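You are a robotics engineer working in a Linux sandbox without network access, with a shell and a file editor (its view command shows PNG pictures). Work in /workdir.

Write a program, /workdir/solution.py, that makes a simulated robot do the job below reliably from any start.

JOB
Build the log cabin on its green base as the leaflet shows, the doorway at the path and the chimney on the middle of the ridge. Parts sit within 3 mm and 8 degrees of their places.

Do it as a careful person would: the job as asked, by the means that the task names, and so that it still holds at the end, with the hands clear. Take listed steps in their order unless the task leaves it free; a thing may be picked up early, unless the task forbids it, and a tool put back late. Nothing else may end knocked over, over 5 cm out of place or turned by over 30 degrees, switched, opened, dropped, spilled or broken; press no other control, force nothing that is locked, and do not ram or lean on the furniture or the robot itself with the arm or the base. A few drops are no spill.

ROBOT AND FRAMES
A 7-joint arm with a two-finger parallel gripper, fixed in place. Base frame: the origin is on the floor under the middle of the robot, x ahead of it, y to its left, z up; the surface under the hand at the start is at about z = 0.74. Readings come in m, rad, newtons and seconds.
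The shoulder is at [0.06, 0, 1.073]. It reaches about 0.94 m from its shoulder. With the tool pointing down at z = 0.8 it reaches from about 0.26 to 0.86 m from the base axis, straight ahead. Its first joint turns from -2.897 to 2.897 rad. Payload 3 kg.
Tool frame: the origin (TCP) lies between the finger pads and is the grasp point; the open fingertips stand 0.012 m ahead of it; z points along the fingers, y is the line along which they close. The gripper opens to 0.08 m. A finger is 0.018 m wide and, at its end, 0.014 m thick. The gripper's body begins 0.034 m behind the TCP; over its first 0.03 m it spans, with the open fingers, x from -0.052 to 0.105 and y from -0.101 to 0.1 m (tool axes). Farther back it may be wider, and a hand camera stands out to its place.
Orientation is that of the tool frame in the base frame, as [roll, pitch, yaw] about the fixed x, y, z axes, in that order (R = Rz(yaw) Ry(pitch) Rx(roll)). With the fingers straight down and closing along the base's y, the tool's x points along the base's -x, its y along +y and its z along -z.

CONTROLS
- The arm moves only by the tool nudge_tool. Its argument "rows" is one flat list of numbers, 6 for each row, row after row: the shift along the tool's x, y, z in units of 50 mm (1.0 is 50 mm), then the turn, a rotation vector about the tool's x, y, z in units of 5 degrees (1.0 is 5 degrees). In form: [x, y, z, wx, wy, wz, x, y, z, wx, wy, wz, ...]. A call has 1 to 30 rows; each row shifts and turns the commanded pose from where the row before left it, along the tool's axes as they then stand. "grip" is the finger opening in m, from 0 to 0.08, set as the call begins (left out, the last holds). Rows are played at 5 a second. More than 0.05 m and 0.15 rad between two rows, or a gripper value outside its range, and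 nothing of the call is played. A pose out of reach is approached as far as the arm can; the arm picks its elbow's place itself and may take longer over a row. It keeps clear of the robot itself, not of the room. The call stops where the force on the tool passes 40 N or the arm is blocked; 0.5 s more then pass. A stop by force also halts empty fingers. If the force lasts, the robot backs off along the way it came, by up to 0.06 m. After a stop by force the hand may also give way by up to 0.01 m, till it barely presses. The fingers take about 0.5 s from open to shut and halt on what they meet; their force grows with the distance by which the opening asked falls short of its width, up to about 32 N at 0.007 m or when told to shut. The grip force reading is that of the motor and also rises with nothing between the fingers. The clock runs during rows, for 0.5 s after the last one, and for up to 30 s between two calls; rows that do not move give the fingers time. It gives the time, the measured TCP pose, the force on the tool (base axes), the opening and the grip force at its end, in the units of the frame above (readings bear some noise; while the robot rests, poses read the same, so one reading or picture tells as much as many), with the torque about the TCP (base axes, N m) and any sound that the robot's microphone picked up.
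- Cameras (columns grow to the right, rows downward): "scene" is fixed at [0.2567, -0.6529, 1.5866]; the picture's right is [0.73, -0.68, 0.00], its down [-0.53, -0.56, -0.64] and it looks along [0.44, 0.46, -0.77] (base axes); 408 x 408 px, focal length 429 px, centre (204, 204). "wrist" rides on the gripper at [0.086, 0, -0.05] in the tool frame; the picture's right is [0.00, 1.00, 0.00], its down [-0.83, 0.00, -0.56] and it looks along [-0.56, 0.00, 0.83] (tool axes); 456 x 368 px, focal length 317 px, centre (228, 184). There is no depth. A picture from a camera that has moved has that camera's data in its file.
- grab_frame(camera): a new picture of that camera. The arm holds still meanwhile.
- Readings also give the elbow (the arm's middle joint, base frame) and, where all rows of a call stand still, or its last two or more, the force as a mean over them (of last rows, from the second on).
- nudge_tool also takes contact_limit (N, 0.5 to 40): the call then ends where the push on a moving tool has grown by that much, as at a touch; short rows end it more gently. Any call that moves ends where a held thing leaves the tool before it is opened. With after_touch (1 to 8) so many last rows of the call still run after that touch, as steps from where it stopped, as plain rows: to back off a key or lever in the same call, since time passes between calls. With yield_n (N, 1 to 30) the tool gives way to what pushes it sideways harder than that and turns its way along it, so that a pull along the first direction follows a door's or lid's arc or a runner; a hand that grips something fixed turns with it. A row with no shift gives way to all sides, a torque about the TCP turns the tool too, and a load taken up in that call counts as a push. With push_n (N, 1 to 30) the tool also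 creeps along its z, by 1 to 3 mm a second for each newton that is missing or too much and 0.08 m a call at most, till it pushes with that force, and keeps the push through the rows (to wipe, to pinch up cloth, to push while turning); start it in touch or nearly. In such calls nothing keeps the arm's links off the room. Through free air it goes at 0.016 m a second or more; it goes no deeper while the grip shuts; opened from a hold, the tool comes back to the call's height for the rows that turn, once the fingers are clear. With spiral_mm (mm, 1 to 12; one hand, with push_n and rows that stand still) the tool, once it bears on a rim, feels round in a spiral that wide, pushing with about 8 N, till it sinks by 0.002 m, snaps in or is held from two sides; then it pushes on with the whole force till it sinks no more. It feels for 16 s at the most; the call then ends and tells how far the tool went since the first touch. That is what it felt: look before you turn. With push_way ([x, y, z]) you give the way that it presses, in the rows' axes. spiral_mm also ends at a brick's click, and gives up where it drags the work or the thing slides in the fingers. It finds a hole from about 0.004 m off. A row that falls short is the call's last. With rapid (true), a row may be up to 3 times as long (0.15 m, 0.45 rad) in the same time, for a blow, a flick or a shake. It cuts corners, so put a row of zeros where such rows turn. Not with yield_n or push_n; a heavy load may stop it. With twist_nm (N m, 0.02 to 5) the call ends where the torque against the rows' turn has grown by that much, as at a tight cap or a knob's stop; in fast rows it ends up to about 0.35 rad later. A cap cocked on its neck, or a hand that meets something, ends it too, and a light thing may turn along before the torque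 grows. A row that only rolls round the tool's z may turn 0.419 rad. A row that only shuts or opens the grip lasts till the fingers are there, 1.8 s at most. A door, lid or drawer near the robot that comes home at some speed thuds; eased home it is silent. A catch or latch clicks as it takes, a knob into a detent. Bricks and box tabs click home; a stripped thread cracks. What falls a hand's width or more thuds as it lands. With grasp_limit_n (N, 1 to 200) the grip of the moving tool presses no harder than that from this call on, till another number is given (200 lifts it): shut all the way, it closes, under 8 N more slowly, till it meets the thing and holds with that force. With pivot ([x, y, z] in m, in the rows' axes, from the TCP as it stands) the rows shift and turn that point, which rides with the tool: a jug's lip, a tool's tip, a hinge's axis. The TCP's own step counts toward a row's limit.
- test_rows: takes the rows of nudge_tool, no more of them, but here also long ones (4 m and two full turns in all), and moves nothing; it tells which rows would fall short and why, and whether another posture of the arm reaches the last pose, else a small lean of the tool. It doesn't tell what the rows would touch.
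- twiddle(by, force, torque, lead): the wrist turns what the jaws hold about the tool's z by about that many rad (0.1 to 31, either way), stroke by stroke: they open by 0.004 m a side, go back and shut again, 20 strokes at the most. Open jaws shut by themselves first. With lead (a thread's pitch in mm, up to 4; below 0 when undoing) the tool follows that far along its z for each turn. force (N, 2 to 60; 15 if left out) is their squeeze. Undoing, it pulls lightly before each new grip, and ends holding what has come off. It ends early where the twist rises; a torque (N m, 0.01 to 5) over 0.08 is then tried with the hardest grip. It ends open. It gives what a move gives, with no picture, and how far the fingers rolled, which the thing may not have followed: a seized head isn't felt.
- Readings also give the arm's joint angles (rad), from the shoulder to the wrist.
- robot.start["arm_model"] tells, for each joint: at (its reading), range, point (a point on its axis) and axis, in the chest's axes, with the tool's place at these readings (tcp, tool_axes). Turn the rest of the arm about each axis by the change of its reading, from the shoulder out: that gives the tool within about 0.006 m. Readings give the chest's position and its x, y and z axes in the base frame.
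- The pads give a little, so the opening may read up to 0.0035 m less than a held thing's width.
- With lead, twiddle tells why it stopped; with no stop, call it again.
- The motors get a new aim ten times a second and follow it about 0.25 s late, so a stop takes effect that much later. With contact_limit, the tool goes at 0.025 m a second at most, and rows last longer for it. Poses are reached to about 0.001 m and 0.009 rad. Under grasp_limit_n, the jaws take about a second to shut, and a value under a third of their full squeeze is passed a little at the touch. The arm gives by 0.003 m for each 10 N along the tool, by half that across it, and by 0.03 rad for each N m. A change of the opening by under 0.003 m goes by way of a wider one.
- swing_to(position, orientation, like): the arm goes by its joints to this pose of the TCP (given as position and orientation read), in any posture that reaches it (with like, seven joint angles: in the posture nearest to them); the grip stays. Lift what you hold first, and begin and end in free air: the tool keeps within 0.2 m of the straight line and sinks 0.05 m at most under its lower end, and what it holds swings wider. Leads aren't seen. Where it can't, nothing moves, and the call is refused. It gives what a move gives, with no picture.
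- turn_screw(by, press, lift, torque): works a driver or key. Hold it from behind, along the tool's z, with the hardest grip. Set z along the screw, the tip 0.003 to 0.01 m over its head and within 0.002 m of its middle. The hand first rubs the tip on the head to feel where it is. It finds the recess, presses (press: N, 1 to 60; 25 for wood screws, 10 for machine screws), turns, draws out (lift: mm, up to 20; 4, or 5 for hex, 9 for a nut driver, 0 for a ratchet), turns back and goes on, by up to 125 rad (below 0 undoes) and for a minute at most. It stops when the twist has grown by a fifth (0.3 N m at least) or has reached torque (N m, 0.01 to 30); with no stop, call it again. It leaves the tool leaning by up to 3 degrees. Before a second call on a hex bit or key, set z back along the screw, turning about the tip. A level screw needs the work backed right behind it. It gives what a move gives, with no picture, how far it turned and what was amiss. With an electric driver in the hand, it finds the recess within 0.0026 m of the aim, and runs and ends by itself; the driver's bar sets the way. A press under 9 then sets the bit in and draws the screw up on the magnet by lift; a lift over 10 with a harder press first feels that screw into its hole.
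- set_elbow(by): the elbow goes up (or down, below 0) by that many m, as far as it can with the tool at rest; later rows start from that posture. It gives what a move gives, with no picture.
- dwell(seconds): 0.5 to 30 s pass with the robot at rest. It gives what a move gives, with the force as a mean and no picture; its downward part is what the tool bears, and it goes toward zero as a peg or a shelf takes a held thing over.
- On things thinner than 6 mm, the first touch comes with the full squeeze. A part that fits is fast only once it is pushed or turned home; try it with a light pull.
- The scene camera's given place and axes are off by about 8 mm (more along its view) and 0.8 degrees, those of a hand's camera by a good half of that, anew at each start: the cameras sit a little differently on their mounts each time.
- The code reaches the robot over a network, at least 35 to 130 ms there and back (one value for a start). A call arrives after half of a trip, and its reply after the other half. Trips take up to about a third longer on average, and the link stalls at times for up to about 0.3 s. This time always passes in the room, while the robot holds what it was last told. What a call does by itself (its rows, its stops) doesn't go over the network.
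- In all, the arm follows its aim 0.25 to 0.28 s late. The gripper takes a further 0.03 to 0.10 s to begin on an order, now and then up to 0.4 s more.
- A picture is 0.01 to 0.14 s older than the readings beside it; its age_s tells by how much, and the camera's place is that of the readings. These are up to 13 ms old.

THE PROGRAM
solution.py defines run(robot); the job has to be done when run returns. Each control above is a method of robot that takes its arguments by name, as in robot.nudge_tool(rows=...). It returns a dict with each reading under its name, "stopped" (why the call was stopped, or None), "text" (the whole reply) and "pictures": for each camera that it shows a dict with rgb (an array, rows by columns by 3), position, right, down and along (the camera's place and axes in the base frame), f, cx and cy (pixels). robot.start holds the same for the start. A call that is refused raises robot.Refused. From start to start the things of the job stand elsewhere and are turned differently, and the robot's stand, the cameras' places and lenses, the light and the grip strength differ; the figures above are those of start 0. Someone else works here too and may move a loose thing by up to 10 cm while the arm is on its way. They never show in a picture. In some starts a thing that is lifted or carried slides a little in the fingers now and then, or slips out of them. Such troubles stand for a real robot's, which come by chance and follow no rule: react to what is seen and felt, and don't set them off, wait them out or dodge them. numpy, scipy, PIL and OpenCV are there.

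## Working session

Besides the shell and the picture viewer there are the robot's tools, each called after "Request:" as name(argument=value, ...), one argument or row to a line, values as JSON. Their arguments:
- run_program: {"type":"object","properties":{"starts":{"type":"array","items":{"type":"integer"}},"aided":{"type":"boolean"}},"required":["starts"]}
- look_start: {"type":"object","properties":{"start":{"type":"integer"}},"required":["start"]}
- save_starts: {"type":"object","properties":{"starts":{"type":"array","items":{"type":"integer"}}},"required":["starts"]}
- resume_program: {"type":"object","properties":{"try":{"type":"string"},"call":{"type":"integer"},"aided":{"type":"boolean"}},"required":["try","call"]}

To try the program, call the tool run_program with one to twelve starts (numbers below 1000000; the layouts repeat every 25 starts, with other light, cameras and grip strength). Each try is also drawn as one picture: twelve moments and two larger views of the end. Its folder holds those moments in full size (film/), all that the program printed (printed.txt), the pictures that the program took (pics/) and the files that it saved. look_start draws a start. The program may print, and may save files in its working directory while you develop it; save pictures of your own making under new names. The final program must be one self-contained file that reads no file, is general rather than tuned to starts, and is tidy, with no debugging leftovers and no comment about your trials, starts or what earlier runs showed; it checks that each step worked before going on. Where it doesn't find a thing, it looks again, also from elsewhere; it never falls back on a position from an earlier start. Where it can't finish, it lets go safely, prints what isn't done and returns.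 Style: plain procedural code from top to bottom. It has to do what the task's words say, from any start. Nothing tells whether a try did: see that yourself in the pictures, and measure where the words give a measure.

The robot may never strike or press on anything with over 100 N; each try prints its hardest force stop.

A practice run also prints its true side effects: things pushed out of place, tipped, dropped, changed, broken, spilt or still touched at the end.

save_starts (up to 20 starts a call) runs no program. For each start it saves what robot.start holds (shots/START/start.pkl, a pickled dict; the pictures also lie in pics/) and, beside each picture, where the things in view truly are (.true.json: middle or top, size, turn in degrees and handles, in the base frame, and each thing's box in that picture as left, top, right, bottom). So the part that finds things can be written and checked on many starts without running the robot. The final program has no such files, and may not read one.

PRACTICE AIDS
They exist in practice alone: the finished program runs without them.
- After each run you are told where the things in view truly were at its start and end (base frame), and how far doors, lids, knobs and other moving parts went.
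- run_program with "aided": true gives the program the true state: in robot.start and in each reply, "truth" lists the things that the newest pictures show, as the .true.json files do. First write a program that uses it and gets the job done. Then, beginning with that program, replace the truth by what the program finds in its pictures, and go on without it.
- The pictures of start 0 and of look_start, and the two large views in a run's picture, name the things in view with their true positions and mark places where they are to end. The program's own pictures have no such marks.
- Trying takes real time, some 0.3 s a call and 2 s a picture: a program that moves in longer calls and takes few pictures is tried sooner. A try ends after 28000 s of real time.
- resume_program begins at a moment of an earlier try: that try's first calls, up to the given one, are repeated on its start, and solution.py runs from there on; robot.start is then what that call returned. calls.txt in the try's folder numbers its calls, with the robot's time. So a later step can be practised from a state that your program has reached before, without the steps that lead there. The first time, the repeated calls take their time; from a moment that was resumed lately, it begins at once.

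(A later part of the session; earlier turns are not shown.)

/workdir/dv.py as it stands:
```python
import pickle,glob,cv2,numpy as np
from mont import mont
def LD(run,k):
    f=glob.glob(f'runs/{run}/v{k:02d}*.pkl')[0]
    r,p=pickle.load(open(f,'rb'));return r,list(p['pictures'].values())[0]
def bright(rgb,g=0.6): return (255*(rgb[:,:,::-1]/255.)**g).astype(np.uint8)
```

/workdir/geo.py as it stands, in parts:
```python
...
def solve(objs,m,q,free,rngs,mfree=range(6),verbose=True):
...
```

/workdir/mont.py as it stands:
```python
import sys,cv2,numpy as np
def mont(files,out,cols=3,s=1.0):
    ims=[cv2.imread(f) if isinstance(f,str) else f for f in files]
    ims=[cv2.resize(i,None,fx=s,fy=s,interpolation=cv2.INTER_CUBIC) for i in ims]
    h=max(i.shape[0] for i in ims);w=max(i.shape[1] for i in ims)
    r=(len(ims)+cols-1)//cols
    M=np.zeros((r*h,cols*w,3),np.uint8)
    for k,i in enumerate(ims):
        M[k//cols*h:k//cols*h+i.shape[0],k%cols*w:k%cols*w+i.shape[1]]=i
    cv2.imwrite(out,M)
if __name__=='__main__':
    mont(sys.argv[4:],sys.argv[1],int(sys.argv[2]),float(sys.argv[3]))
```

```bash
cd /workdir; python3 - <<'E'
import pickle,numpy as np
from scipy.spatial.transform import Rotation as Rot
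np.set_printoptions(precision=1,suppress=True,linewidth=200)
L=pickle.load(open('runs/010_start0/log.pkl','rb'))
for ax in range(3):
    A=[l for l in L if l[0]=='ramp%d'%ax];p0=np.array([0.65,-0.04,0.85])
    print(np.round(np.array([(l[3]-p0) for l in A]).T*10000).astype(int))
A=[l for l in L if l[0]=='yaw'];D=np.diag([-1.,1,-1])
print(np.array([[np.degrees(Rot.from_matrix(l[k]@D).as_rotvec()[2]) for l in A] for k in(2,4)])*10)
for i,l in enumerate(L):
    if l[0].startswith('arr'):
        print(l[0],'|'.join('%.0f %.0f %.0f y%d'%(*((m[3]-l[1])*10000),round(10*np.degrees(Rot.from_matrix(m[4]@l[2].T).as_rotvec()[2]))) for m in L[i:i+4]+L[i+5:i+7]+L[i+8:i+9]))
E
```

```text
[[ 34  28  28  18  18  18  26  28  28  19  18  12   8   8  -2  -8  -7  -8 -21 -13 -16  -8  -9   0]
 [  5  -1   0   6   6   6  -2  -1  -1   0  -3 -10  -5  -6 -16  -6  -7  -7  -9   0   0  -4  -3  -3]
 [  3   4   4   5   5   5   4  13  12   8   6  -3  -3  -5  -5  -5  -4  -5  -6  -3   6   0   1   2]]
[[ -3  -3  -3   0   0   0   0   6  -1  -1  -8  -7  -8   1  -1   0  -8  -7  -7   0   1  -8   2  -9]
 [ -2  -3  -3  14  13  13  13  21  16  17   5   7   7  -1   0   0 -10  -8  -8 -14 -14  -7   1  -8]
 [  3   3   3   2   2   2   2   2   3   4   3   3   3   5   4   4   2   2   2   4  -6   3   3   0]]
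[[ -8  -8  -4  -1  -3  -3   6   5   5  12  12  -3  -2   2   2   2   2   3   3  -8  -7  -6  -5  -5]
 [ -7  -8  -3  -6  -6  -7 -12 -11 -11  -2  -4  -4  -5  -9  -8  -7  -8  -6  -7   1   0   0  -1  -1]
 [  1   1   2  13  22  22  22  21  21  22  14  10   4   5  -3  -3  -3   4   4  -4  -3   5   4   5]]
[[ 1.5  3.   4.5  6.   7.5  9.   7.5  6.   4.5  3.   1.5  0.  -1.5 -3.  -4.5 -3.  -1.5  0. ]
 [ 0.3  0.3  4.9  4.9  4.9 10.1 10.1  4.9  4.9  4.9 -0.2 -0.2 -0.2 -0.2 -4.9 -4.9  0.3  0.3]]
arr0.5 9 4 -7 y0|1 -5 7 y0|1 -4 6 y0|-4 3 3 y0|1 -4 -6 y0|2 -7 -29 y0|2 -6 -59 y0
arr0.5 -5 -4 10 y0|-6 -5 -4 y0|-6 -5 -3 y0|-3 5 -2 y0|-3 5 -2 y0|9 -6 -25 y0|17 -11 -56 y0
arr0.5 4 -8 -1 y0|-1 -2 10 y0|-1 -2 10 y0|-2 -2 -4 y0|3 6 -1 y0|1 0 -18 y0|4 7 -56 y0
arr0.5 -8 -9 5 y-2|-3 -0 5 y-2|-4 1 3 y1|4 9 3 y1|5 -7 5 y1|3 -5 -14 y1|8 -4 -56 y1
arr0.5 -0 4 2 y0|-9 -4 3 y0|-7 8 8 y0|2 3 7 y0|-1 -4 6 y0|8 -12 -22 y0|3 -11 -79 y0
arr0.5 7 -7 4 y-3|0 2 5 y2|0 1 5 y2|2 1 -6 y-4|1 -2 5 y2|2 1 -20 y2|-13 -1 -66 y2
arr0.5 3 0 15 y-1|3 0 15 y-1|2 0 -13 y-2|2 1 2 y-1|-4 -7 2 y-1|5 3 -33 y-1|1 2 -65 y-1
arr0.5 -5 3 -2 y-1|2 -1 8 y-1|-6 4 -1 y-1|3 -4 -0 y-1|3 -4 -0 y-1|2 -2 -18 y0|4 -4 -55 y-1
arr0.8 0 -0 7 y0|1 1 9 y0|0 2 -2 y0|0 3 -1 y0|-1 -13 -2 y0|5 -6 -23 y0|0 -12 -58 y0
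arr0.8 1 -2 4 y0|4 9 5 y1|-5 5 6 y1|3 -3 -5 y1|2 -2 7 y0|3 -1 -10 y1|-5 -13 -45 y1
arr0.8 -2 -13 10 y0|4 -8 11 y0|5 9 3 y0|-11 2 3 y0|2 1 3 y0|1 1 -24 y0|15 6 -72 y0
arr0.8 -10 -9 18 y-1|3 -9 -6 y-1|-5 1 -3 y4|7 7 8 y-2|5 -3 -8 y-1|-12 -2 -26 y-1|-3 3 -64 y-1
arr0.8 8 -2 6 y1|-4 -2 4 y1|3 5 -11 y1|-5 -2 1 y1|-4 1 6 y-2|-4 1 -5 y-2|5 -4 -55 y-2
arr0.8 -0 4 13 y3|6 -3 -5 y-2|-7 -5 -4 y-2|-1 4 6 y3|8 -3 -8 y-2|9 -6 -32 y-2|3 -14 -66 y-2
arr0.8 2 2 8 y2|-6 5 1 y3|-1 -8 -2 y-3|-1 -7 -1 y-3|-2 -6 -8 y2|-8 3 -25 y3|-3 -3 -64 y2
arr0.8 5 -4 8 y2|-4 -6 3 y2|-3 -6 4 y-2|5 2 3 y-2|-10 1 4 y-3|-11 4 -25 y-3|-3 10 -58 y-3
```

```bash
cd /workdir
python3 - <<'E'
from dv import *
ims=[]
for s in (0,1,2,9,23,21):
    p=pickle.load(open(f'shots/{s}/start.pkl','rb'))['pictures']['scene']
    X,Y=np.meshgrid(np.arange(1.3,0.0,-0.003),np.arange(0.95,-0.95,-0.003),indexing='ij')
    W=np.stack([X,Y,X*0+0.74],-1)-p['position']
    z=W@p['along'];u=(W@p['right']/z*p['f']+p['cx']).astype(np.float32);v=(W@p['down']/z*p['f']+p['cy']).astype(np.float32)
    im=cv2.remap(bright(p['rgb'],0.7),u,v,cv2.INTER_LINEAR)
    for x in np.arange(0.2,1.3,0.2):
        for y in np.arange(-0.8,0.9,0.2): cv2.circle(im,(int((0.95-y)/0.003),int((1.3-x)/0.003)),2,(0,255,255) if abs(y)>0.01 and abs(x-1)>0.01 else (255,0,255),-1)
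    ims.append(im)
mont(ims,'tmp/a.png',3,0.9)
E
```

```text
(no output)
```

View /workdir/tmp/a.png

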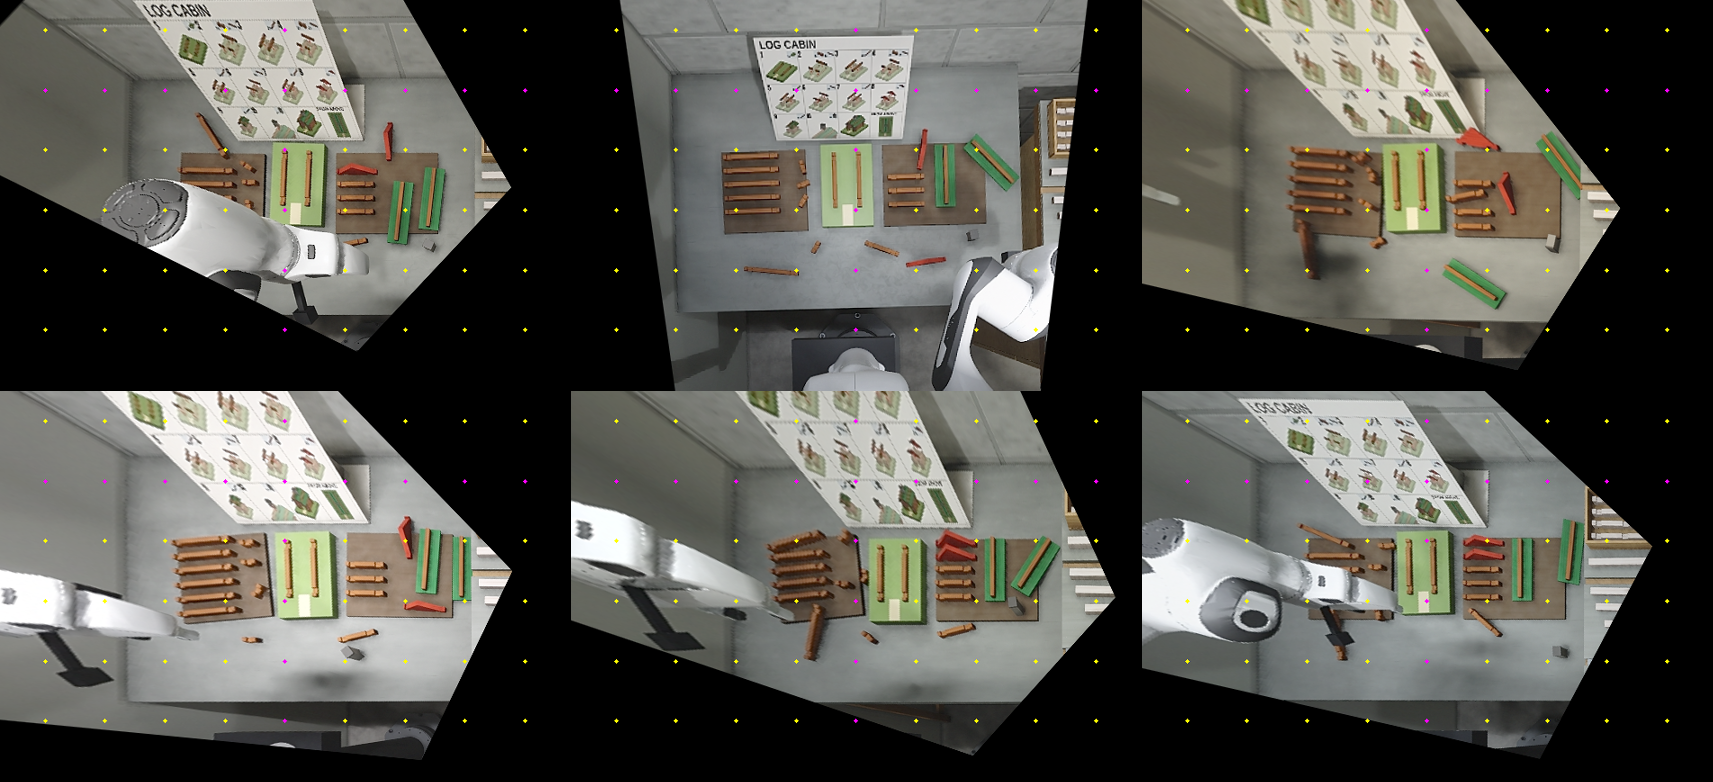

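```bash
cd /workdir
cat > col.py <<'E'
from dv import *
def chroma(rgb):
    L=np.log(cv2.GaussianBlur(rgb.astype(np.float32),(0,0),0.8)+4)
    return np.stack([L[...,0]-L[...,1],L[...,1]-L[...,2]],-1),L.mean(2)
A=[];C=[];B=[]
for s in range(25):
    for cam in ('wrist',):
        rgb=pickle.load(open(f'shots/{s}/start.pkl','rb'))['pictures'][cam]['rgb']
        c,l=chroma(rgb);w=np.zeros(2)
        g=np.hypot(*[np.hypot(*np.gradient(c[...,k])) for k in(0,1)])
        for r in(0.25,0.12,0.06): w=np.median(c[(np.linalg.norm(c-w,axis=2)<r)&(l>4)&(l<5.4)],axis=0)
        print(np.round(w,2),end='')
        k=g<0.03;A.append((c-w)[k]);C.append(rgb[k]);B.append(l[k])
A=np.vstack(A);C=np.vstack(C);B=np.concatenate(B)
ims=[]
for X,Y in((((A[:,0]+1.4)*200),(1.2-A[:,1])*400),((A[:,0]+1.4)*200,(5.6-B)*180)):
    im=np.zeros((600,700,3));n=np.zeros((600,700))
    i=np.clip(Y,0,599).astype(int);j=np.clip(X,0,699).astype(int)
    np.add.at(im,(i,j),C[:,::-1]/C.max(1)[:,None].clip(1));np.add.at(n,(i,j),1)
    im=(im/n.clip(1)[...,None]*np.clip(np.log1p(n)/2.5,0,1)[...,None]*255).astype(np.uint8)
    for x in np.arange(-1,2,0.5): cv2.line(im,(int((x+1.4)*200),0),(int((x+1.4)*200),600),(70,70,70))
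    for y in range(80,600,100): cv2.line(im,(0,y),(700,y),(70,70,70))
    ims.append(im)
mont(ims,'tmp/a.png',2,1)
E
python3 col.py
```

```text
[-0.01  0.06][-0.05  0.  ][0.07 0.15][0.04 0.09][-0.09 -0.  ][0.03 0.1 ][-0.03  0.09][0.01 0.07][-0.03  0.06][-0.03 -0.01][-0.01  0.04][-0.04  0.05][-0.03  0.03][-0.03 -0.  ][0.08 0.12][0.04 0.08][0.   0.08][0.04 0.12][0.02 0.11][0.   0.08][-0.07  0.03][0.04 0.07][0.03 0.07][-0.02  0.05][0.05 0.08]
```

View /workdir/tmp/a.png

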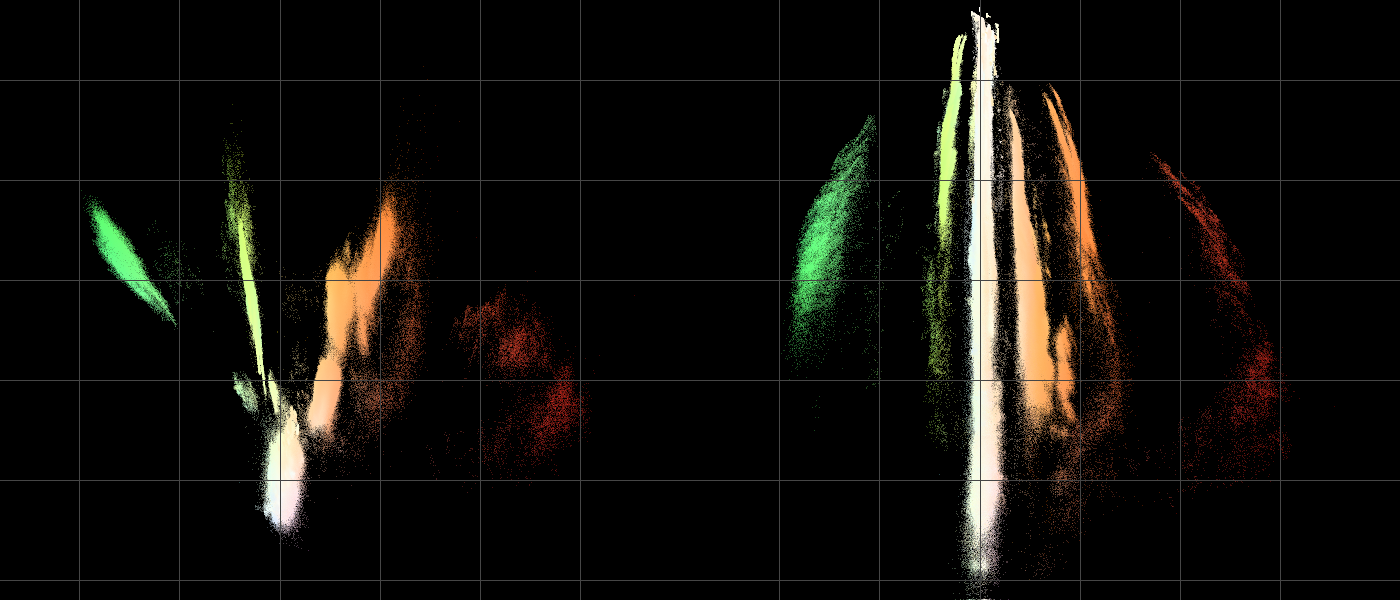

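```bash
mkdir -p /workdir/src; cd /workdir/src; cat > 10_kit.py <<'E'
"""Builds the toy log cabin on its green base, in the order of the leaflet.

Parts are found by fitting their outlines to pictures of the hand camera.
Poses are 4 x 4 matrices. Shapes are given in mm, everything else in m and rad.
"""
import cv2
import numpy as np
from scipy.spatial.transform import Rotation

MM = 0.001
DEG = np.pi / 180


# ---------------------------------------------------------------- geometry

def shift(x=0.0, y=0.0, z=0.0):
    pose = np.eye(4)
    pose[:3, 3] = x, y, z
    return pose


def turn(x=0.0, y=0.0, z=0.0):
    pose = np.eye(4)
    pose[:3, :3] = cv2.Rodrigues(np.array([x, y, z], float))[0]
    return pose


def inverse(pose):
    back = np.eye(4)
    back[:3, :3] = pose[:3, :3].T
    back[:3, 3] = -pose[:3, 3] @ pose[:3, :3]
    return back


def apply(pose, points):
    return np.asarray(points) @ pose[:3, :3].T + pose[:3, 3]


def stepped(pose, step):
    """The pose after a shift and a turn (six numbers) in its own axes."""
    return pose @ shift(*step[:3]) @ turn(*step[3:])


def step_between(first, second):
    relative = inverse(first) @ second
    return np.r_[relative[:3, 3], Rotation.from_matrix(relative[:3, :3]).as_rotvec()]


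def gap_between(first, second):
    """Distance and angle between two poses."""
    step = step_between(first, second)
    return np.linalg.norm(step[:3]), np.linalg.norm(step[3:])


def heading(vector):
    return np.arctan2(vector[1], vector[0])


def wrap(angle, middle=0.0):
    return (angle - middle + np.pi) % (2 * np.pi) - np.pi + middle


def ramp(value, low, high):
    return np.clip((value - low) / (high - low), 0, 1)


def grid(*axes):
    return np.stack(np.meshgrid(*axes, indexing="ij"), -1).reshape(-1, len(axes))


def prism(polygon, axis, low, high, colour=None):
    """A convex solid: a polygon drawn out along one axis."""
    polygon = np.array(polygon, float)
    if cv2.contourArea(polygon.astype(np.float32), True) < 0:
        polygon = polygon[::-1]
    sides = np.roll(polygon, -1, 0) - polygon
    normals = np.insert(np.c_[sides[:, 1], -sides[:, 0]], axis, 0, 1)
    normals /= np.linalg.norm(normals, axis=1)[:, None]
    near, far = (np.insert(polygon, axis, end, 1) * MM for end in (low, high))
    along = np.eye(3)[axis]
    edges = []
    for i in range(len(polygon)):
        edges += [(near[i], far[i], normals[i - 1], normals[i]),
                  (near[i - 1], near[i], normals[i - 1], -along),
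                  (far[i - 1], far[i], normals[i - 1], along)]
    planes = np.vstack([np.c_[normals, (normals * near).sum(1)],
                        np.r_[-along, -low * MM], np.r_[along, high * MM]])
    return {"planes": planes, "edges": np.array(edges), "corners": np.vstack([near, far]),
            "colour": colour}


def box(x0, x1, y0, y1, z0, z1, colour=None):
    return prism([(y0, z0), (y1, z0), (y1, z1), (y0, z1)], 0, min(x0, x1), max(x0, x1), colour)


def outside(solid, points):
    """How far points lie outside a solid (below zero: inside)."""
    return (points @ solid["planes"][:, :3].T - solid["planes"][:, 3]).max(1)


def first_hit(solids, eye, points):
    """Where the rays from the eye meet the solids; 1 is at the points themselves."""
    first = np.full(len(points), np.inf)
    for solid in solids:
        normals, offsets = solid["planes"][:, :3], solid["planes"][:, 3]
        slope = normals @ (points - eye).T + 1e-15
        meet = (offsets - normals @ eye)[:, None] / slope
        enter = np.where(slope < 0, meet, 0).max(0)
        leave = np.where(slope > 0, meet, np.inf).min(0)
        first = np.where(enter < leave, np.minimum(first, enter), first)
    return first


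# ---------------------------------------------------------------- the kit

COURSE = 9.5        # rise from one layer of logs to the next
HALF_LONG = 71      # from the cabin's middle to an end wall
HALF_WIDE = 40      # from the cabin's middle to a side wall
LAWN = 24           # height of the base
BOARD = 8.8         # height of the boards that the parts are laid out on
APEX = 42.6         # height of a gable
EAVE = 58.4         # from a gable's middle to the lip that holds the roof
SLOPE = 30.4 * DEG


def rounded(half, bottom, top, radius):
    """Cross-section of a log."""
    centres = [(half - radius, top - radius), (radius - half, top - radius),
               (radius - half, bottom + radius), (half - radius, bottom + radius)]
    return np.array([(y + radius * np.cos(a), z + radius * np.sin(a))
                     for k, (y, z) in enumerate(centres)
                     for a in (k + np.linspace(0, 1, 4)) * np.pi / 2])


def log_solids(half, notches, y=0, sill=False):
    section = rounded(7.1, -9.45, 9.45, 2.7)
    if sill:
        section = np.vstack([section[:8], [(-7.1, 0), (7.1, 0)]])
    cuts = [0.4 - half] + [x + side for x in notches for side in (-8.4, 8.4)] + [half - 0.4]
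    thick = [prism(section + (y, 0), 0, a, b, "wood") for a, b in zip(cuts[::2], cuts[1::2])]
    return thick + [box(a, b, y - 7.1, y + 7.1, 0 if sill else -4.5, 4.5, "wood")
                    for a, b in zip(cuts[1::2], cuts[2::2])]


def gable_solids():
    def top(x):
        return x, APEX - abs(x) * np.tan(SLOPE)

    wing = [[(31.8, 4.7), (48.4, 4.7), top(48.4), top(31.8)],
            [(48.4, 0), (EAVE, 0), top(EAVE), top(48.4)],
            [(EAVE, 0), (65.8, 0), (65.8, 9.5), (60.4, 12.6), top(EAVE)]]
    polygons = [[(-31.8, 0), (31.8, 0), top(31.8), top(0), top(-31.8)]]
    polygons += [np.array(polygon) * (side, 1) for polygon in wing for side in (-1, 1)]
    return [prism(np.array(polygon) - (0, APEX / 2), 1, -7.1, 7.1, "red") for polygon in polygons]


def make_shape(solids, hull, flips):
    """Solids with points along their edges, a coarser hull, and the half turns that keep them alike."""
    samples, colours = [], []
    for solid in solids:
        for start, end, normal_a, normal_b in solid["edges"]:
            length = np.linalg.norm(end - start)
            count = int(np.clip(round(length / (2 * MM)), 1, 8 + length / (6 * MM)))
            points = start + (end - start) * (np.arange(count)[:, None] + 0.5) / count
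            for other in solids:
                if other is not solid:
                    points = points[outside(other, points) > (0.1 * MM if other["colour"] == solid["colour"] else -0.1 * MM)]
            samples += [(point, (end - start) / length, normal_a, normal_b) for point in points]
            colours += [solid["colour"]] * len(points)
    corners = np.vstack([solid["corners"] for solid in hull])
    return {"solids": solids, "hull": hull, "samples": np.array(samples),
            "colours": np.array(colours), "corners": corners,
            "radius": np.linalg.norm(corners, axis=1).max(),
            "alike": [np.eye(4)] + [turn(*np.pi * np.eye(3)[axis]) for axis in flips]}


def log_shape(half, notches):
    return make_shape(log_solids(half, notches), [box(-half, half, -7, 7, -9.5, 9.5)], (0, 1, 2))


# Each part has its origin in the middle, x along its length (the chimney: along its groove)
# and z up. The base has it on the lawn under the cabin's middle, with the path towards -x,
# the leaflet in the middle of its foot, with x pointing away from the reader.
SHAPES = {
    "side log": log_shape(90, (-HALF_LONG, HALF_LONG)),
    "end log": log_shape(59, (-HALF_WIDE, HALF_WIDE)),
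    "door log": log_shape(21, (0,)),
    "gable": make_shape(
        gable_solids(),
        [prism([(-66, -21.3), (66, -21.3), (66, -10), (0, 21.3), (-66, -10)], 1, -7, 7)], (2,)),
    "roof panel": make_shape(
        [box(-101.7, 101.7, -32.3, 32.3, -5.5, -1.5, "green"),
         prism(rounded(6.4, -1.5, 11.6, 2.9), 0, -94.6, 94.6, "wood"),
         box(50, 61, -17.5, 17.5, -11.5, -5.5, "wood"),
         box(-61, -50, -17.5, 17.5, -11.5, -5.5, "wood")],
        [box(-102, 102, -32.5, 32.5, -5.5, -1.5), box(-95, 95, -6.5, 6.5, -1.5, 11.5),
         box(-61, 61, -17.5, 17.5, -11.5, -5.5)], (2,)),
    "chimney": make_shape(
        [box(-13.4, 13.4, -15.1, 15.1, 16.7, 21.5, "grey")]
        + [prism([(0, -13.4), (y, -21.5), (y, 16.7), (0, 16.7)], 0, -11.9, 11.9, "grey")
           for y in (-13.9, 13.9)],
        [box(-13.5, 13.5, -15.2, 15.2, 16.7, 21.5), box(-12, 12, -14, 14, -21.5, 16.7)], (2,)),
    "base": make_shape(
        [box(-149, 119.2, -84.2, 84.2, -LAWN, 0, "lawn"), box(-148.5, -79, -17, 17, -1, 0.2, "path")]
        + log_solids(90, (-HALF_LONG, HALF_LONG), -HALF_WIDE, sill=True)
        + log_solids(90, (-HALF_LONG, HALF_LONG), HALF_WIDE, sill=True),
        [box(-150, 120, -85, 85, -LAWN, 0), box(-90, 90, -47, -33, 0, 9.5),
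         box(-90, 90, 33, 47, 0, 9.5)], ()),
    "leaflet": make_shape(
        [prism([(0, 0), (2, 0), (150, 259), (148, 260)], 1, -207, 207, "paper")],
        [prism([(0, 0), (190, 0), (152, 260), (148, 260)], 1, -210, 210)], ()),
}


def building_steps():
    """The leaflet's steps: each part with its pose on the base."""
    def across(x, y, z):
        return shift(x * MM, y * MM, z * MM) @ turn(z=np.pi / 2)

    steps = []
    for layer in (1, 3, 5):
        z = layer * COURSE
        if layer < 5:
            steps += [("door log", across(-HALF_LONG, y, z)) for y in (-HALF_WIDE, HALF_WIDE)]
        else:
            steps += [("end log", across(-HALF_LONG, 0, z))]
        steps += [("end log", across(HALF_LONG, 0, z))]
        steps += [("side log", shift(0, y * MM, (z + COURSE) * MM)) for y in (-HALF_WIDE, HALF_WIDE)]
    steps += [("gable", across(x, 0, 6 * COURSE + APEX / 2)) for x in (HALF_LONG, -HALF_LONG)]
    ridge = shift(z=(6 * COURSE + APEX) * MM)
    down_slope = EAVE / np.cos(SLOPE) - 33.5
    steps += [("roof panel", ridge @ turn(x=-side * SLOPE) @ shift(0, side * down_slope * MM, 5.5 * MM))
              for side in (1, -1)]
    return steps + [("chimney", ridge @ shift(z=(4 / np.cos(SLOPE) + 13.4) * MM))]
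E
cat > 20_arm.py <<'E'
# ---------------------------------------------------------------- the arm

DOWN = np.diag([-1.0, 1.0, -1.0, 1.0])
TIP = 12 * MM       # from the grasp point to the fingertips
WIDE_OPEN = 0.08


def hand_body_points():
    """Points on the palm, the cameras and the wrist, in the tool frame."""
    palm = grid((-20, 0, 20), np.linspace(-101, 101, 21), (-34,))
    flanks = grid((-30, 30), np.linspace(-103, 103, 9), (-60, -85, -112))
    camera = grid((30, 50, 70, 88, 107), (-16, 0, 16), (-34, -60, -88))
    bracket = grid((-52, -36), (-36, -18, 0, 18, 36), (-34, -70))
    wrist = [(55 * np.cos(a), 55 * np.sin(a), z)
             for a in np.arange(12) * np.pi / 6 for z in (-130, -180, -230, -290)]
    return np.vstack([palm, flanks, camera, bracket, wrist]) * MM


HAND_BODY = hand_body_points()
FINGER_GRID = grid((-9, -3, 3, 9), (0, 0.5, 1), (12, 6, 0, -10, -22)) * (MM, 1, MM)


def finger_points(opening):
    points = FINGER_GRID.copy()
    points[:, 1] = opening / 2 + points[:, 1] * (14 * MM + 0.26 * (TIP - points[:, 2]))
    return np.vstack([points, points * (1, -1, 1)])


def finger_solids(opening):
    """The fingers, a little enlarged, for masking them out of pictures."""
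    inner = opening / MM / 2 - 0.8
    section = np.array([(inner, 13.5), (inner + 16, 13.5), (inner + 22, -6), (inner + 40, -40), (inner, -40)])
    return [prism(section * (side, 1), 0, -11.5, 11.5) for side in (-1, 1)]


def tool_pose(reading):
    pose = shift(*reading["position"])
    pose[:3, :3] = Rotation.from_euler("xyz", reading["orientation"]).as_matrix()
    return pose


def arm_posture(world, pose):
    """Distance from shoulder to wrist, and the hand's turn away from the arm's plane."""
    along = pose[:3, 2]
    arm = pose[:3, 3] - 0.207 * along - world["shoulder"]
    out = arm - (arm @ along) * along
    stretch = np.hypot(np.linalg.norm(out) - 0.088, arm @ along)
    return stretch, wrap(np.arctan2(-out @ pose[:3, 1], -out @ pose[:3, 0]), 45 * DEG)


def reachable(world, pose):
    stretch, twist = arm_posture(world, pose)
    return 0.235 < stretch < 0.708 and -104 * DEG < twist < 194 * DEG


def clearance(world, points, ignore=None):
    """Least distance from points to the table, its surroundings and the things on it."""
    least = points[:, 2].min() - world["table"]
    on_bench = apply(inverse(world["leaflet"]["pose"]), points)
    least = min(least, 0.53 - on_bench[:, 1].max(), 0.66 + on_bench[:, 1].min(), 0.2 - on_bench[:, 0].max())
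    low, high = points.min(0), points.max(0)
    for thing in [world["leaflet"], world["base"]] + world["boards"] + world["loose"] + world["built"]:
        shape = thing.get("shape") or SHAPES[thing["kind"]]
        corners = apply(thing["pose"], shape["corners"])
        if thing is not ignore and max((corners.min(0) - high).max(), (low - corners.max(0)).max()) < least:
            local = apply(inverse(thing["pose"]), points)
            least = min([least] + [outside(solid, local).min() for solid in shape["hull"]])
    return least


def hand_clearance(world, pose, opening, ignore=None):
    return clearance(world, apply(pose, np.vstack([HAND_BODY, finger_points(opening)])), ignore)


def play(world, path, **options):
    """Moves the tool through the poses, one a row. Tells whether it went all the way."""
    for first in range(0, len(path), 30):
        poses = [world["aim"]] + path[first:first + 30]
        steps = np.array([step_between(a, b) for a, b in zip(poses, poses[1:])])
        rows = steps / np.repeat([0.05, 5 * DEG], 3)
        reading = world["robot"].nudge_tool(rows=rows.round(6).ravel().tolist(), **options)
        world.update(reading=reading, tool=tool_pose(reading), aim=poses[-1])
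        distance, angle = gap_between(world["tool"], world["aim"])
        if reading["stopped"] or distance > 8 * MM or angle > 3 * DEG:
            world["aim"] = world["tool"]
            return False
    return True


def straight(start, goal, pace=0.03):
    """Poses along a straight line, at most one pace apart."""
    step = step_between(start, goal)
    count = int(max(np.linalg.norm(step[:3]) / pace, np.linalg.norm(step[3:]) / 0.1)) + 1
    return [stepped(start, step * (k + 1) / count) for k in range(count)]


def polar(pose):
    """A tool pose as bearing, radius, height, turn about the vertical and lean (two numbers)."""
    lean = np.cross((0, 0, -1), pose[:3, 2])
    lean *= np.arccos(np.clip(-pose[2, 2], -1, 1)) / max(np.linalg.norm(lean), 1e-9)
    bearing = heading(pose[:3, 3])
    yaw = wrap(heading(-(turn(*-lean) @ pose)[:3, 0]), bearing + 45 * DEG)
    return np.array([bearing, np.hypot(*pose[:2, 3]), pose[2, 3], yaw, lean[0], lean[1]])


def sweep(start, goal):
    """Poses on an arc round the robot that turns the wrist the way its joint allows."""
    first, change = polar(start), polar(goal) - polar(start)
    way = np.linalg.norm([change[0] * (first[1] + max(change[1], 0)), change[1], change[2]])
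    count = int(max(way / 0.045, (abs(change[3]) + np.linalg.norm(change[4:])) / 0.14)) + 1
    path = []
    for k in range(count):
        bearing, radius, z, yaw, lean_x, lean_y = first + change * (k + 1) / count
        path.append(shift(radius * np.cos(bearing), radius * np.sin(bearing), z)
                    @ turn(lean_x, lean_y) @ turn(z=yaw) @ DOWN)
    return path


def drawn_in(world, pose):
    """The pose, moved towards or away from the robot as far as the arm's length asks for."""
    outward = pose[:2, 3] / np.linalg.norm(pose[:2, 3])
    for _ in range(60):
        stretch = arm_posture(world, pose)[0]
        if 0.23 < stretch < 0.711:
            break
        pose = shift(*outward * np.sign(0.5 - stretch) * 3 * MM) @ pose
    return pose


def travel(world, goal, load=None, **options):
    """Goes to the goal on the lowest way that keeps the hand and its load (points) clear."""
    start = world["aim"]
    points = np.vstack([HAND_BODY, finger_points(options.get("grip", world["reading"]["gripper_width"]))])
    if load is not None:
        points = np.vstack([points, load])
    best, best_room = None, -np.inf
    for height in min(start[2, 3], goal[2, 3]) + np.arange(0, 0.25, 0.02):
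        up, over = (drawn_in(world, shift(z=max(0, height - pose[2, 3])) @ pose) for pose in (start, goal))
        across = [drawn_in(world, pose) for pose in sweep(up, over)]
        checks = [pose for a, b in zip([up] + across, across) for pose in straight(a, b, 0.016)]
        room = min(clearance(world, apply(pose, points)) for pose in checks)
        if room > best_room + MM:
            rise = straight(start, up) if gap_between(start, up)[0] > 0.1 * MM else []
            best, best_room = rise + across + straight(over, goal), room
        if room > 14 * MM:
            break
    return play(world, best + [goal], **options)
E
cat > 30_see.py <<'E'
# ---------------------------------------------------------------- pictures

def chroma(rgb):
    """Red over green, green over blue and brightness, all as logarithms."""
    logs = np.log(cv2.GaussianBlur(rgb.astype(np.float32), (0, 0), 0.8) + 4)
    return logs[..., 0] - logs[..., 1], logs[..., 1] - logs[..., 2], logs.mean(2)


def colour_cast(pictures):
    """The tint of the grey things in these pictures."""
    red, yellow, light = np.hstack([np.reshape(chroma(rgb), (3, -1))[:, ::7] for rgb in pictures])
    tints = np.c_[red, yellow][(light > 3.8) & (light < 5.3)]
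    cast = np.array([0.0, 0.06])
    for radius in (0.2, 0.12, 0.06):
        near = tints[np.linalg.norm(tints - cast, axis=1) < radius]
        if len(near):
            cast = np.median(near, axis=0)
    return cast


def colour_maps(rgb, cast):
    """For each colour of the kit, how well each pixel matches it (0 to 1)."""
    red, yellow, light = chroma(rgb)
    vivid = np.interp(light, (2.3, 2.9, 3.5, 4.0, 4.6, 5.05, 5.4), (0.6, 0.85, 1.1, 1.05, 0.9, 0.66, 0.42))
    faded = np.interp(light, (5.0, 5.55), (1, 0.3))
    red, yellow = (red - cast[0] * faded) / vivid, (yellow - cast[1] * faded) / vivid
    hue = np.arctan2(yellow, red) / DEG
    strength = np.hypot(red, yellow)
    lawn = ramp(strength, 0.25, 0.42) * ramp(hue, 92, 101) * ramp(hue, 128, 120)
    grey = ramp(strength, 0.24, 0.14)
    maps = {"wood": ramp(red, 0.31, 0.44) * ramp(hue, 20, 30) * ramp(red, 0.95, 0.8),
            "red": ramp(red, 0.45, 0.8) * ramp(hue, 32, 24),
            "green": ramp(-red, 0.25, 0.5) * ramp(abs(hue), 118, 128),
            "board": ramp(red, 0.1, 0.16) * ramp(red, 0.4, 0.32) * ramp(yellow, 0.42, 0.34),
            "lawn": lawn, "path": 1 - lawn, "grey": grey, "paper": grey}
    return {name: image.astype(np.float32) for name, image in maps.items()}


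def make_view(picture, cast):
    camera = shift(*picture["position"])
    axes = np.c_[picture["right"], picture["down"], picture["along"]]
    camera[:3, :3] = Rotation.from_matrix(axes).as_matrix()
    rgb = np.asarray(picture["rgb"])
    return {"rgb": rgb, "smooth": cv2.GaussianBlur(rgb.astype(np.float32), (0, 0), 0.6),
            "maps": colour_maps(rgb, cast), "nominal": camera, "camera": camera, "f": picture["f"],
            "centre": np.array([picture["cx"], picture["cy"]]) - 0.5, "fingers": []}


def snap(world):
    """A picture of the hand camera, with the camera's true place."""
    view = make_view(world["robot"].grab_frame(camera="wrist")["pictures"]["wrist"], world["cast"])
    view["camera"] = view["nominal"] @ world["mount"]
    view["tool"] = world["tool"]
    view["fingers"] = [(finger_solids(world["reading"]["gripper_width"]), world["tool"])]
    return view


def project(view, points):
    local = apply(inverse(view["camera"]), points)
    return local[:, :2] / np.maximum(local[:, 2:], MM) * view["f"] + view["centre"]


def unproject(view, pixels, height):
    """The points at this height that the pixels show."""
    rays = np.c_[(pixels - view["centre"]) / view["f"], np.ones(len(pixels))] @ view["camera"][:3, :3].T
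    eye = view["camera"][:3, 3]
    return eye + rays * (height - eye[2]) / np.minimum(rays[:, 2:], -0.01)


def pick_pixels(image, pixels):
    """Image values at a table (rows by columns by 2) of pixels."""
    return cv2.remap(image, pixels.astype(np.float32), None, cv2.INTER_LINEAR, borderMode=cv2.BORDER_REPLICATE)


def in_sight(view, points, hiders=()):
    """Which points are in the picture and not behind the fingers or the hiders (solids, pose)."""
    pixels = project(view, points)
    seen = (pixels > 3).all(1) & (pixels < np.array(view["rgb"].shape[1::-1]) - 4).all(1)
    for solids, pose in view["fingers"] + list(hiders):
        back = inverse(pose)
        seen[seen] = first_hit(solids, apply(back, view["camera"][:3, 3]), apply(back, points[seen])) > 0.997
    return seen


def viewpoint(world, target, distance, yaw, tilt):
    """The free tool pose nearest to one from which the camera looks at the target as asked."""
    lens = world["lens"]
    slant = np.arccos(lens[2, 2])
    choices = grid(np.arange(-180, 180, 15) * DEG, np.arange(4, 62, 6) * DEG, (1, 1.25, 1.6, 2.2))
    costs = abs(choices[:, 0]) / (30 * DEG) + abs(choices[:, 1] - tilt) / (15 * DEG) + 4 * choices[:, 2]
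    for swing, lean, farther in choices[np.argsort(costs)]:
        pose = turn(z=yaw + swing) @ turn(y=slant - lean) @ DOWN
        pose = shift(*target - apply(pose @ lens, (0, 0, distance * farther))) @ pose
        if reachable(world, pose) and hand_clearance(world, pose, WIDE_OPEN) > 25 * MM:
            return pose
    return None


def look(world, target, distance, yaw, tilt):
    """A picture of the target, looking along yaw and tilted from straight down."""
    pose = viewpoint(world, target, distance, yaw, tilt)
    if pose is not None:
        travel(world, pose, grip=WIDE_OPEN)
    return snap(world)


# ---------------------------------------------------------------- fitting outlines

def outline(shape, pose, view, hiders=()):
    """The shape's edge samples that the view shows: indices, pixels, normals, and which are on its rim."""
    points, tangents, normals_a, normals_b = shape["samples"].transpose(1, 0, 2)
    eye = apply(inverse(pose), view["camera"][:3, 3])
    facing_a, facing_b = (((eye - points) * normals).sum(1) > 0 for normals in (normals_a, normals_b))
    crease = facing_a & facing_b & ((normals_a * normals_b).sum(1) < 0.6)
    outward = normals_a + normals_b
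    index = np.nonzero((facing_a != facing_b) | crease)[0]
    index = index[first_hit(shape["solids"], eye, points[index] + 0.1 * MM * outward[index]) > 0.995]
    index = index[in_sight(view, apply(pose, points[index]), hiders)]
    pixels = project(view, apply(pose, points[index]))
    along = project(view, apply(pose, points[index] + 0.1 * MM * tangents[index])) - pixels
    away = project(view, apply(pose, points[index] + 0.1 * MM * outward[index])) - pixels
    normals = along[:, ::-1] * (1, -1) / (np.linalg.norm(along, axis=1)[:, None] + 1e-12)
    normals *= np.where((normals * away).sum(1) < 0, -1, 1)[:, None]
    sideways = normals @ (inverse(pose) @ view["camera"])[:3, :2].T
    beyond = points[index] + sideways * np.linalg.norm(points[index] - eye, axis=1)[:, None] * 1.2 / view["f"]
    rim = np.zeros(len(index), bool)
    for colour in set(shape["colours"][index]):
        own = shape["colours"][index] == colour
        rim[own] = np.isinf(first_hit([s for s in shape["solids"] if s["colour"] == colour], eye, beyond[own]))
    return index, pixels, normals, rim


def find_edges(shape, pose, view, reach, hiders=()):
    """For each sample of the outline, the likeliest edge in the picture within reach (pixels)."""
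    index, pixels, normals, rim = outline(shape, pose, view, hiders)
    if reach > 4:
        index, pixels, normals, rim = index[rim], pixels[rim], normals[rim], rim[rim]
    if len(index) == 0:
        return None
    offsets = np.arange(-reach - 2.5, reach + 2.6, 0.5)
    lines = pixels[:, None] + normals[:, None] * offsets[:, None]
    beside = normals[:, None, ::-1] * (1, -1)
    shade = sum(pick_pixels(view["smooth"], lines + k * beside) for k in (-1, 0, 1)) / 3
    match = np.zeros(lines.shape[:2])
    for colour in set(shape["colours"][index]):
        own = shape["colours"][index] == colour
        match[own] = pick_pixels(view["maps"][colour], lines[own])
    jump = np.linalg.norm(shade[:, 5:-3] - shade[:, 3:-5], axis=2)
    before, here, after = jump[:, :-2], jump[:, 1:-1], jump[:, 2:]
    contrast = here / (shade[:, 5:-5].mean(2) + 25)
    leaving = np.clip(match[:, 1:-9] - match[:, 9:-1], 0, 1) * rim[:, None]
    inside = np.maximum(match[:, 1:-9], match[:, :-10])
    trust = ramp(contrast, 0.015, 0.08) * (0.05 + 0.25 * inside + leaving) * ((here >= before) & (here > after))
    offsets = offsets[5:-5]
    best = np.arange(len(index)), np.argmax(trust * np.sqrt(here) * np.exp(-(offsets / reach) ** 2), 1)
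    bend = np.minimum(before - 2 * here + after, -1e-6)[best]
    found = offsets[best[1]] + np.clip(0.25 * (before - after)[best] / bend, -0.25, 0.25)
    return {"points": shape["samples"][index, 0], "pixels": pixels + normals * found[:, None],
            "normals": normals, "trust": np.minimum(trust[best], 1), "offsets": found, "rim": rim,
            "inside": inside[:, len(offsets) // 2], "contrast": contrast[best], "index": index}


def edge_errors(edges, pose, view):
    """Pixel errors of the edges, and their slopes for steps of the thing and of the camera."""
    relative = inverse(view["camera"]) @ pose
    local = apply(relative, edges["points"])
    flat = local[:, :2] / local[:, 2:]
    errors = ((flat * view["f"] + view["centre"] - edges["pixels"]) * edges["normals"]).sum(1)
    pull = np.c_[edges["normals"], -(flat * edges["normals"]).sum(1)] * view["f"] / local[:, 2:]
    own = pull @ relative[:3, :3]
    return errors, np.c_[own, np.cross(edges["points"], own)], -np.c_[pull, np.cross(local, pull)]


def leeway(x, y, z, about_x, about_y, about_z, axes=np.eye(4)):
    """Stiffness that holds a fit near its guess, given the play (mm, degrees) along these axes."""
    both = np.kron(np.eye(2), axes[:3, :3])
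    return both @ np.diag(np.r_[np.array([x, y, z]) * MM, np.array([about_x, about_y, about_z]) * DEG] ** -2.0) @ both.T


def fit(shape, guess, views, reaches, stiffness, hiders=()):
    """The pose near the guess that lays the shape's outline on the edges in the views."""
    pose = guess
    for reach in reaches:
        found = [(find_edges(shape, pose, view, reach, hiders), view) for view in views]
        for _ in range(3):
            matrix, vector = stiffness.copy(), stiffness @ step_between(guess, pose)
            for edges, view in found:
                if edges:
                    errors, slopes, _ = edge_errors(edges, pose, view)
                    weights = edges["trust"] / (1 + (errors / (0.25 * reach)) ** 2) * min(1, 4 / reach)
                    matrix += slopes.T @ (slopes * weights[:, None])
                    vector += slopes.T @ (errors * weights)
            pose = stepped(pose, -np.linalg.solve(matrix, vector))
    return pose


def fit_mount(world, views, reaches):
    """Fits the base's pose and the camera's seat on the hand to the views, both at once."""
    base = world["base"]
    for reach in reaches:
        found = [(find_edges(SHAPES["base"], base["pose"], view, reach), view) for view in views]
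        for _ in range(4):
            level = shift(*base["pose"][:3, 3]) @ turn(z=heading(base["pose"][:3, 0]))
            matrix = np.zeros((12, 12))
            matrix[:6, :6], matrix[6:, 6:] = leeway(50, 50, 50, 0.01, 0.01, 20), leeway(2, 2, 2, 0.3, 0.3, 0.3)
            vector = matrix @ np.r_[step_between(level, base["pose"]), step_between(np.eye(4), world["mount"])]
            for edges, view in found:
                if edges:
                    errors, *slopes = edge_errors(edges, base["pose"], view)
                    slopes = np.hstack(slopes)
                    weights = edges["trust"] / (1 + (errors / (0.25 * reach)) ** 2)
                    matrix += slopes.T @ (slopes * weights[:, None])
                    vector += slopes.T @ (errors * weights)
            step = -np.linalg.solve(matrix, vector)
            base["pose"], world["mount"] = stepped(base["pose"], step[:6]), stepped(world["mount"], step[6:])
            for view in views:
                view["camera"] = view["nominal"] @ world["mount"]
E
cat > 40_base.py <<'E'
# ---------------------------------------------------------------- the base and the leaflet

def spot_base(view, height):
    """A rough pose of the base from its lawn in one view, or None."""
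    lawn = cv2.morphologyEx((view["maps"]["lawn"] > 0.5).astype(np.uint8), cv2.MORPH_OPEN, np.ones((3, 3)))
    contours = cv2.findContours(lawn, cv2.RETR_EXTERNAL, cv2.CHAIN_APPROX_NONE)[0]
    for contour in sorted(contours, key=cv2.contourArea, reverse=True)[:3]:
        points = unproject(view, contour[:, 0].astype(float), height)
        (x, y), sides, angle = cv2.minAreaRect((points[:, :2] / MM).astype(np.float32))
        if 235 < max(sides) < 330 and 140 < min(sides) < 225:
            yaw = angle * DEG + (np.pi / 2 if sides[1] > sides[0] else 0)
            middles = [shift(x * MM, y * MM, height) @ turn(z=yaw + flip) for flip in (0, np.pi)]
            path = grid(np.arange(-120, -75, 5), (-8, 0, 8), (0,)) * MM
            green = [pick_pixels(view["maps"]["lawn"], project(view, apply(middle, path))[None]).mean()
                     for middle in middles]
            if abs(green[0] - green[1]) > 0.3:
                return middles[np.argmin(green)] @ shift(15 * MM)
    return None


def set_base(world, pose):
    """Notes the base's pose, and expects the leaflet right behind it until that is measured."""
    middle = pose @ shift(-15 * MM, 0, -LAWN * MM)
    if middle[:2, 0] @ middle[:2, 3] < 0:
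        middle = middle @ turn(z=np.pi)
    world["base"]["pose"] = pose
    world["leaflet"]["pose"] = middle @ shift(0.16)
    world["table"] = middle[2, 3]


def new_world(robot):
    start = robot.start
    tool = tool_pose(start)
    picture = start["pictures"]["wrist"]
    cast = colour_cast([picture["rgb"]])
    return {"robot": robot, "reading": start, "tool": tool, "aim": tool, "table": 0.74,
            "shoulder": np.add(start["chest position"], start["arm_model"]["point"][1]),
            "cast": cast, "lens": inverse(tool) @ make_view(picture, cast)["camera"], "mount": np.eye(4),
            "base": {"kind": "base"}, "leaflet": {"kind": "leaflet"}, "boards": [], "loose": [], "built": []}
E
cd ..; cat > build.sh <<'E'
#!/bin/bash
# build.sh [extra files...]: joins src/[0-9]*.py (+ extras) into solution.py
cd /workdir; python3 - "$@" <<'P'
import sys,glob
fs=sorted(glob.glob('src/[0-9]*.py'))
core='\n\n\n'.join(open(f).read().strip('\n') for f in fs)+'\n'
open('core.py','w').write(core)
open('solution.py','w').write(core+''.join('\n\n'+open(f).read() for f in sys.argv[1:]))
P
E
chmod +x build.sh; ./build.sh; python3 - <<'E'
import pickle,json,time
from core import *
class Rb: pass
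for s in range(25):
    r=Rb();r.start=pickle.load(open(f'shots/{s}/start.pkl','rb'));w=new_world(r)
    p=r.start['pictures']['scene'];v=make_view(p,colour_cast([p['rgb']]))
    b=spot_base(v,0.764);t=json.load(open(f'shots/{s}/pics/000_scene.true.json'))['things'][0]
    T=shift(*t['centre'][:2],0.764)@turn(z=(t['yaw']+90)*DEG)@shift(0.015)
    if b is None: print(s,None);continue
    t0=time.time();b2=fit(SHAPES['base'],b,[v],(8,6,4,2),leeway(50,50,.01,.01,.01,20))
    print(s,np.round(step_between(T,b)[[0,1,5]]/[MM,MM,DEG]),np.round(step_between(T,b2)[[0,1,5]]/[MM,MM,DEG]),round(time.time()-t0,2),end=' | ')
print({k:len(v['samples']) for k,v in SHAPES.items()});print(w['lens'].round(4))
E
```

```text
0 [-18. -28.  -0.] [-15. -22.  -0.] 0.03 | 1 [ 3. 15.  1.] [ 5. 14.  2.] 0.03 | 2 [27. -4. -0.] [29.  4.  0.] 0.03 | 3 [10. -8. -0.] [ 12. -12.   0.] 0.03 | 4 [-1.  2. -0.] [ 4.  7. -0.] 0.03 | 5 [-17. -26.  -1.] [-12. -18.  -1.] 0.03 | 6 [ 11. -31.  -0.] [ 12. -33.  -0.] 0.03 | 7 [  4. -10.   0.] [  7. -13.   0.] 0.03 | 8 [-8. -3. -1.] [-2.  1. -1.] 0.03 | 9 [ 8. -1.  0.] [ 9.  8. -0.] 0.03 | 10 [ -3. -17.   2.] [ -1. -12.   2.] 0.03 | 11 [-16.   1.  -0.] [-9.  8. -0.] 0.03 | 12 [-6.  1.  1.] [-4.  9.  1.] 0.03 | 13 [-18.   0.   0.] [-10.   4.   0.] 0.03 | 14 [-12.  20.  -1.] [-8. 23. -1.] 0.03 | 15 [12. 12.  0.] [9. 7. 0.] 0.03 | 16 [  4. -19.  -1.] [  9. -12.  -1.] 0.02 | 17 [ 4. -9.  1.] [ 9. -1.  0.] 0.02 | 18 [-15. -37.   0.] [-12. -25.   0.] 0.02 | 19 [ 0. -6. -0.] [ 6.  3. -0.] 0.02 | 20 [-10. -17.  -1.] [ -7. -11.  -1.] 0.02 | 21 [ -0. -34.   1.] [  2. -26.   0.] 0.02 | 22 [11.  8. -0.] [14. 18.  0.] 0.02 | 23 [-13. -30.   0.] [ -7. -24.   0.] 0.02 | 24 [-37. -39.   0.] [-31. -29.   0.] 0.02 | {'side log': 836, 'end log': 676, 'door log': 340, 'gable': 357, 'roof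 panel': 1092, 'chimney': 218, 'base': 1540, 'leaflet': 540}
[[ 1.600e-03 -8.265e-01 -5.629e-01  8.570e-02]
 [ 1.000e+00  1.100e-03  1.100e-03  1.000e-04]
 [-3.000e-04 -5.629e-01  8.265e-01 -5.070e-02]
 [ 0.000e+00  0.000e+00  0.000e+00  1.000e+00]]
```

```bash
cd /workdir; cat > x_collect.py <<'E'
import pickle,time
def slim(v): return {k:v[k] for k in ('rgb','nominal','camera','f','centre','tool','fingers')}
def run(robot):
    w=new_world(robot)
    p=robot.start['pictures']['scene']
    set_base(w,spot_base(make_view(p,colour_cast([p['rgb']])),0.764))
    out=heading(w['leaflet']['pose'][:3,0])
    v=look(w,apply(w['base']['pose'],(-0.015,0,0)),0.38,out,20*DEG)
    set_base(w,spot_base(v,0.764))
    w['base']['pose']=fit(SHAPES['base'],w['base']['pose'],[v],(10,6,3),leeway(30,30,.1,.01,.01,10))
    first=w['base']['pose']
    V=[v]
    for ahead,dist,yaw,tilt in ((0,.25,80,28),(-.06,.15,170,22),(.06,.15,20,46),(0,.25,-80,28),(-.06,.15,0,10)):
        t=w['base']['pose'][:3,3]+ahead*w['leaflet']['pose'][:3,0]
        V.append(look(w,t,dist,out+yaw*DEG,tilt*DEG))
        fit_mount(w,V,(16,10,6,3,2))
    set_base(w,w['base']['pose'])
    print(np.round(step_between(np.eye(4),w['mount'])/np.repeat([MM,DEG],3),2),np.round(w['base']['pose']@[-.015,0,0,1],4),round(heading(w['base']['pose'][:3,0])/DEG-90,1))
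    S=[]
    for x,y in ((-.1,.14),(-.1,.38),(-.4,.38),(-.4,.14),(-.4,-.14),(-.4,-.42),(-.1,-.42),(-.1,-.14)):
        S.append(look(w,apply(w['leaflet']['pose'],(x,y,0)),0.36,out,14*DEG))
        if gap_between(w['tool'],w['aim'])[0]==0: print('short',x,y,w['reading']['stopped'])
    pickle.dump(dict(first=first,base=w['base']['pose'],mount=w['mount'],cal=[slim(v) for v in V],sur=[slim(v) for v in S],start=robot.start),open('data.pkl','wb'))
E
./build.sh x_collect.py
```

```text
(no output)
```

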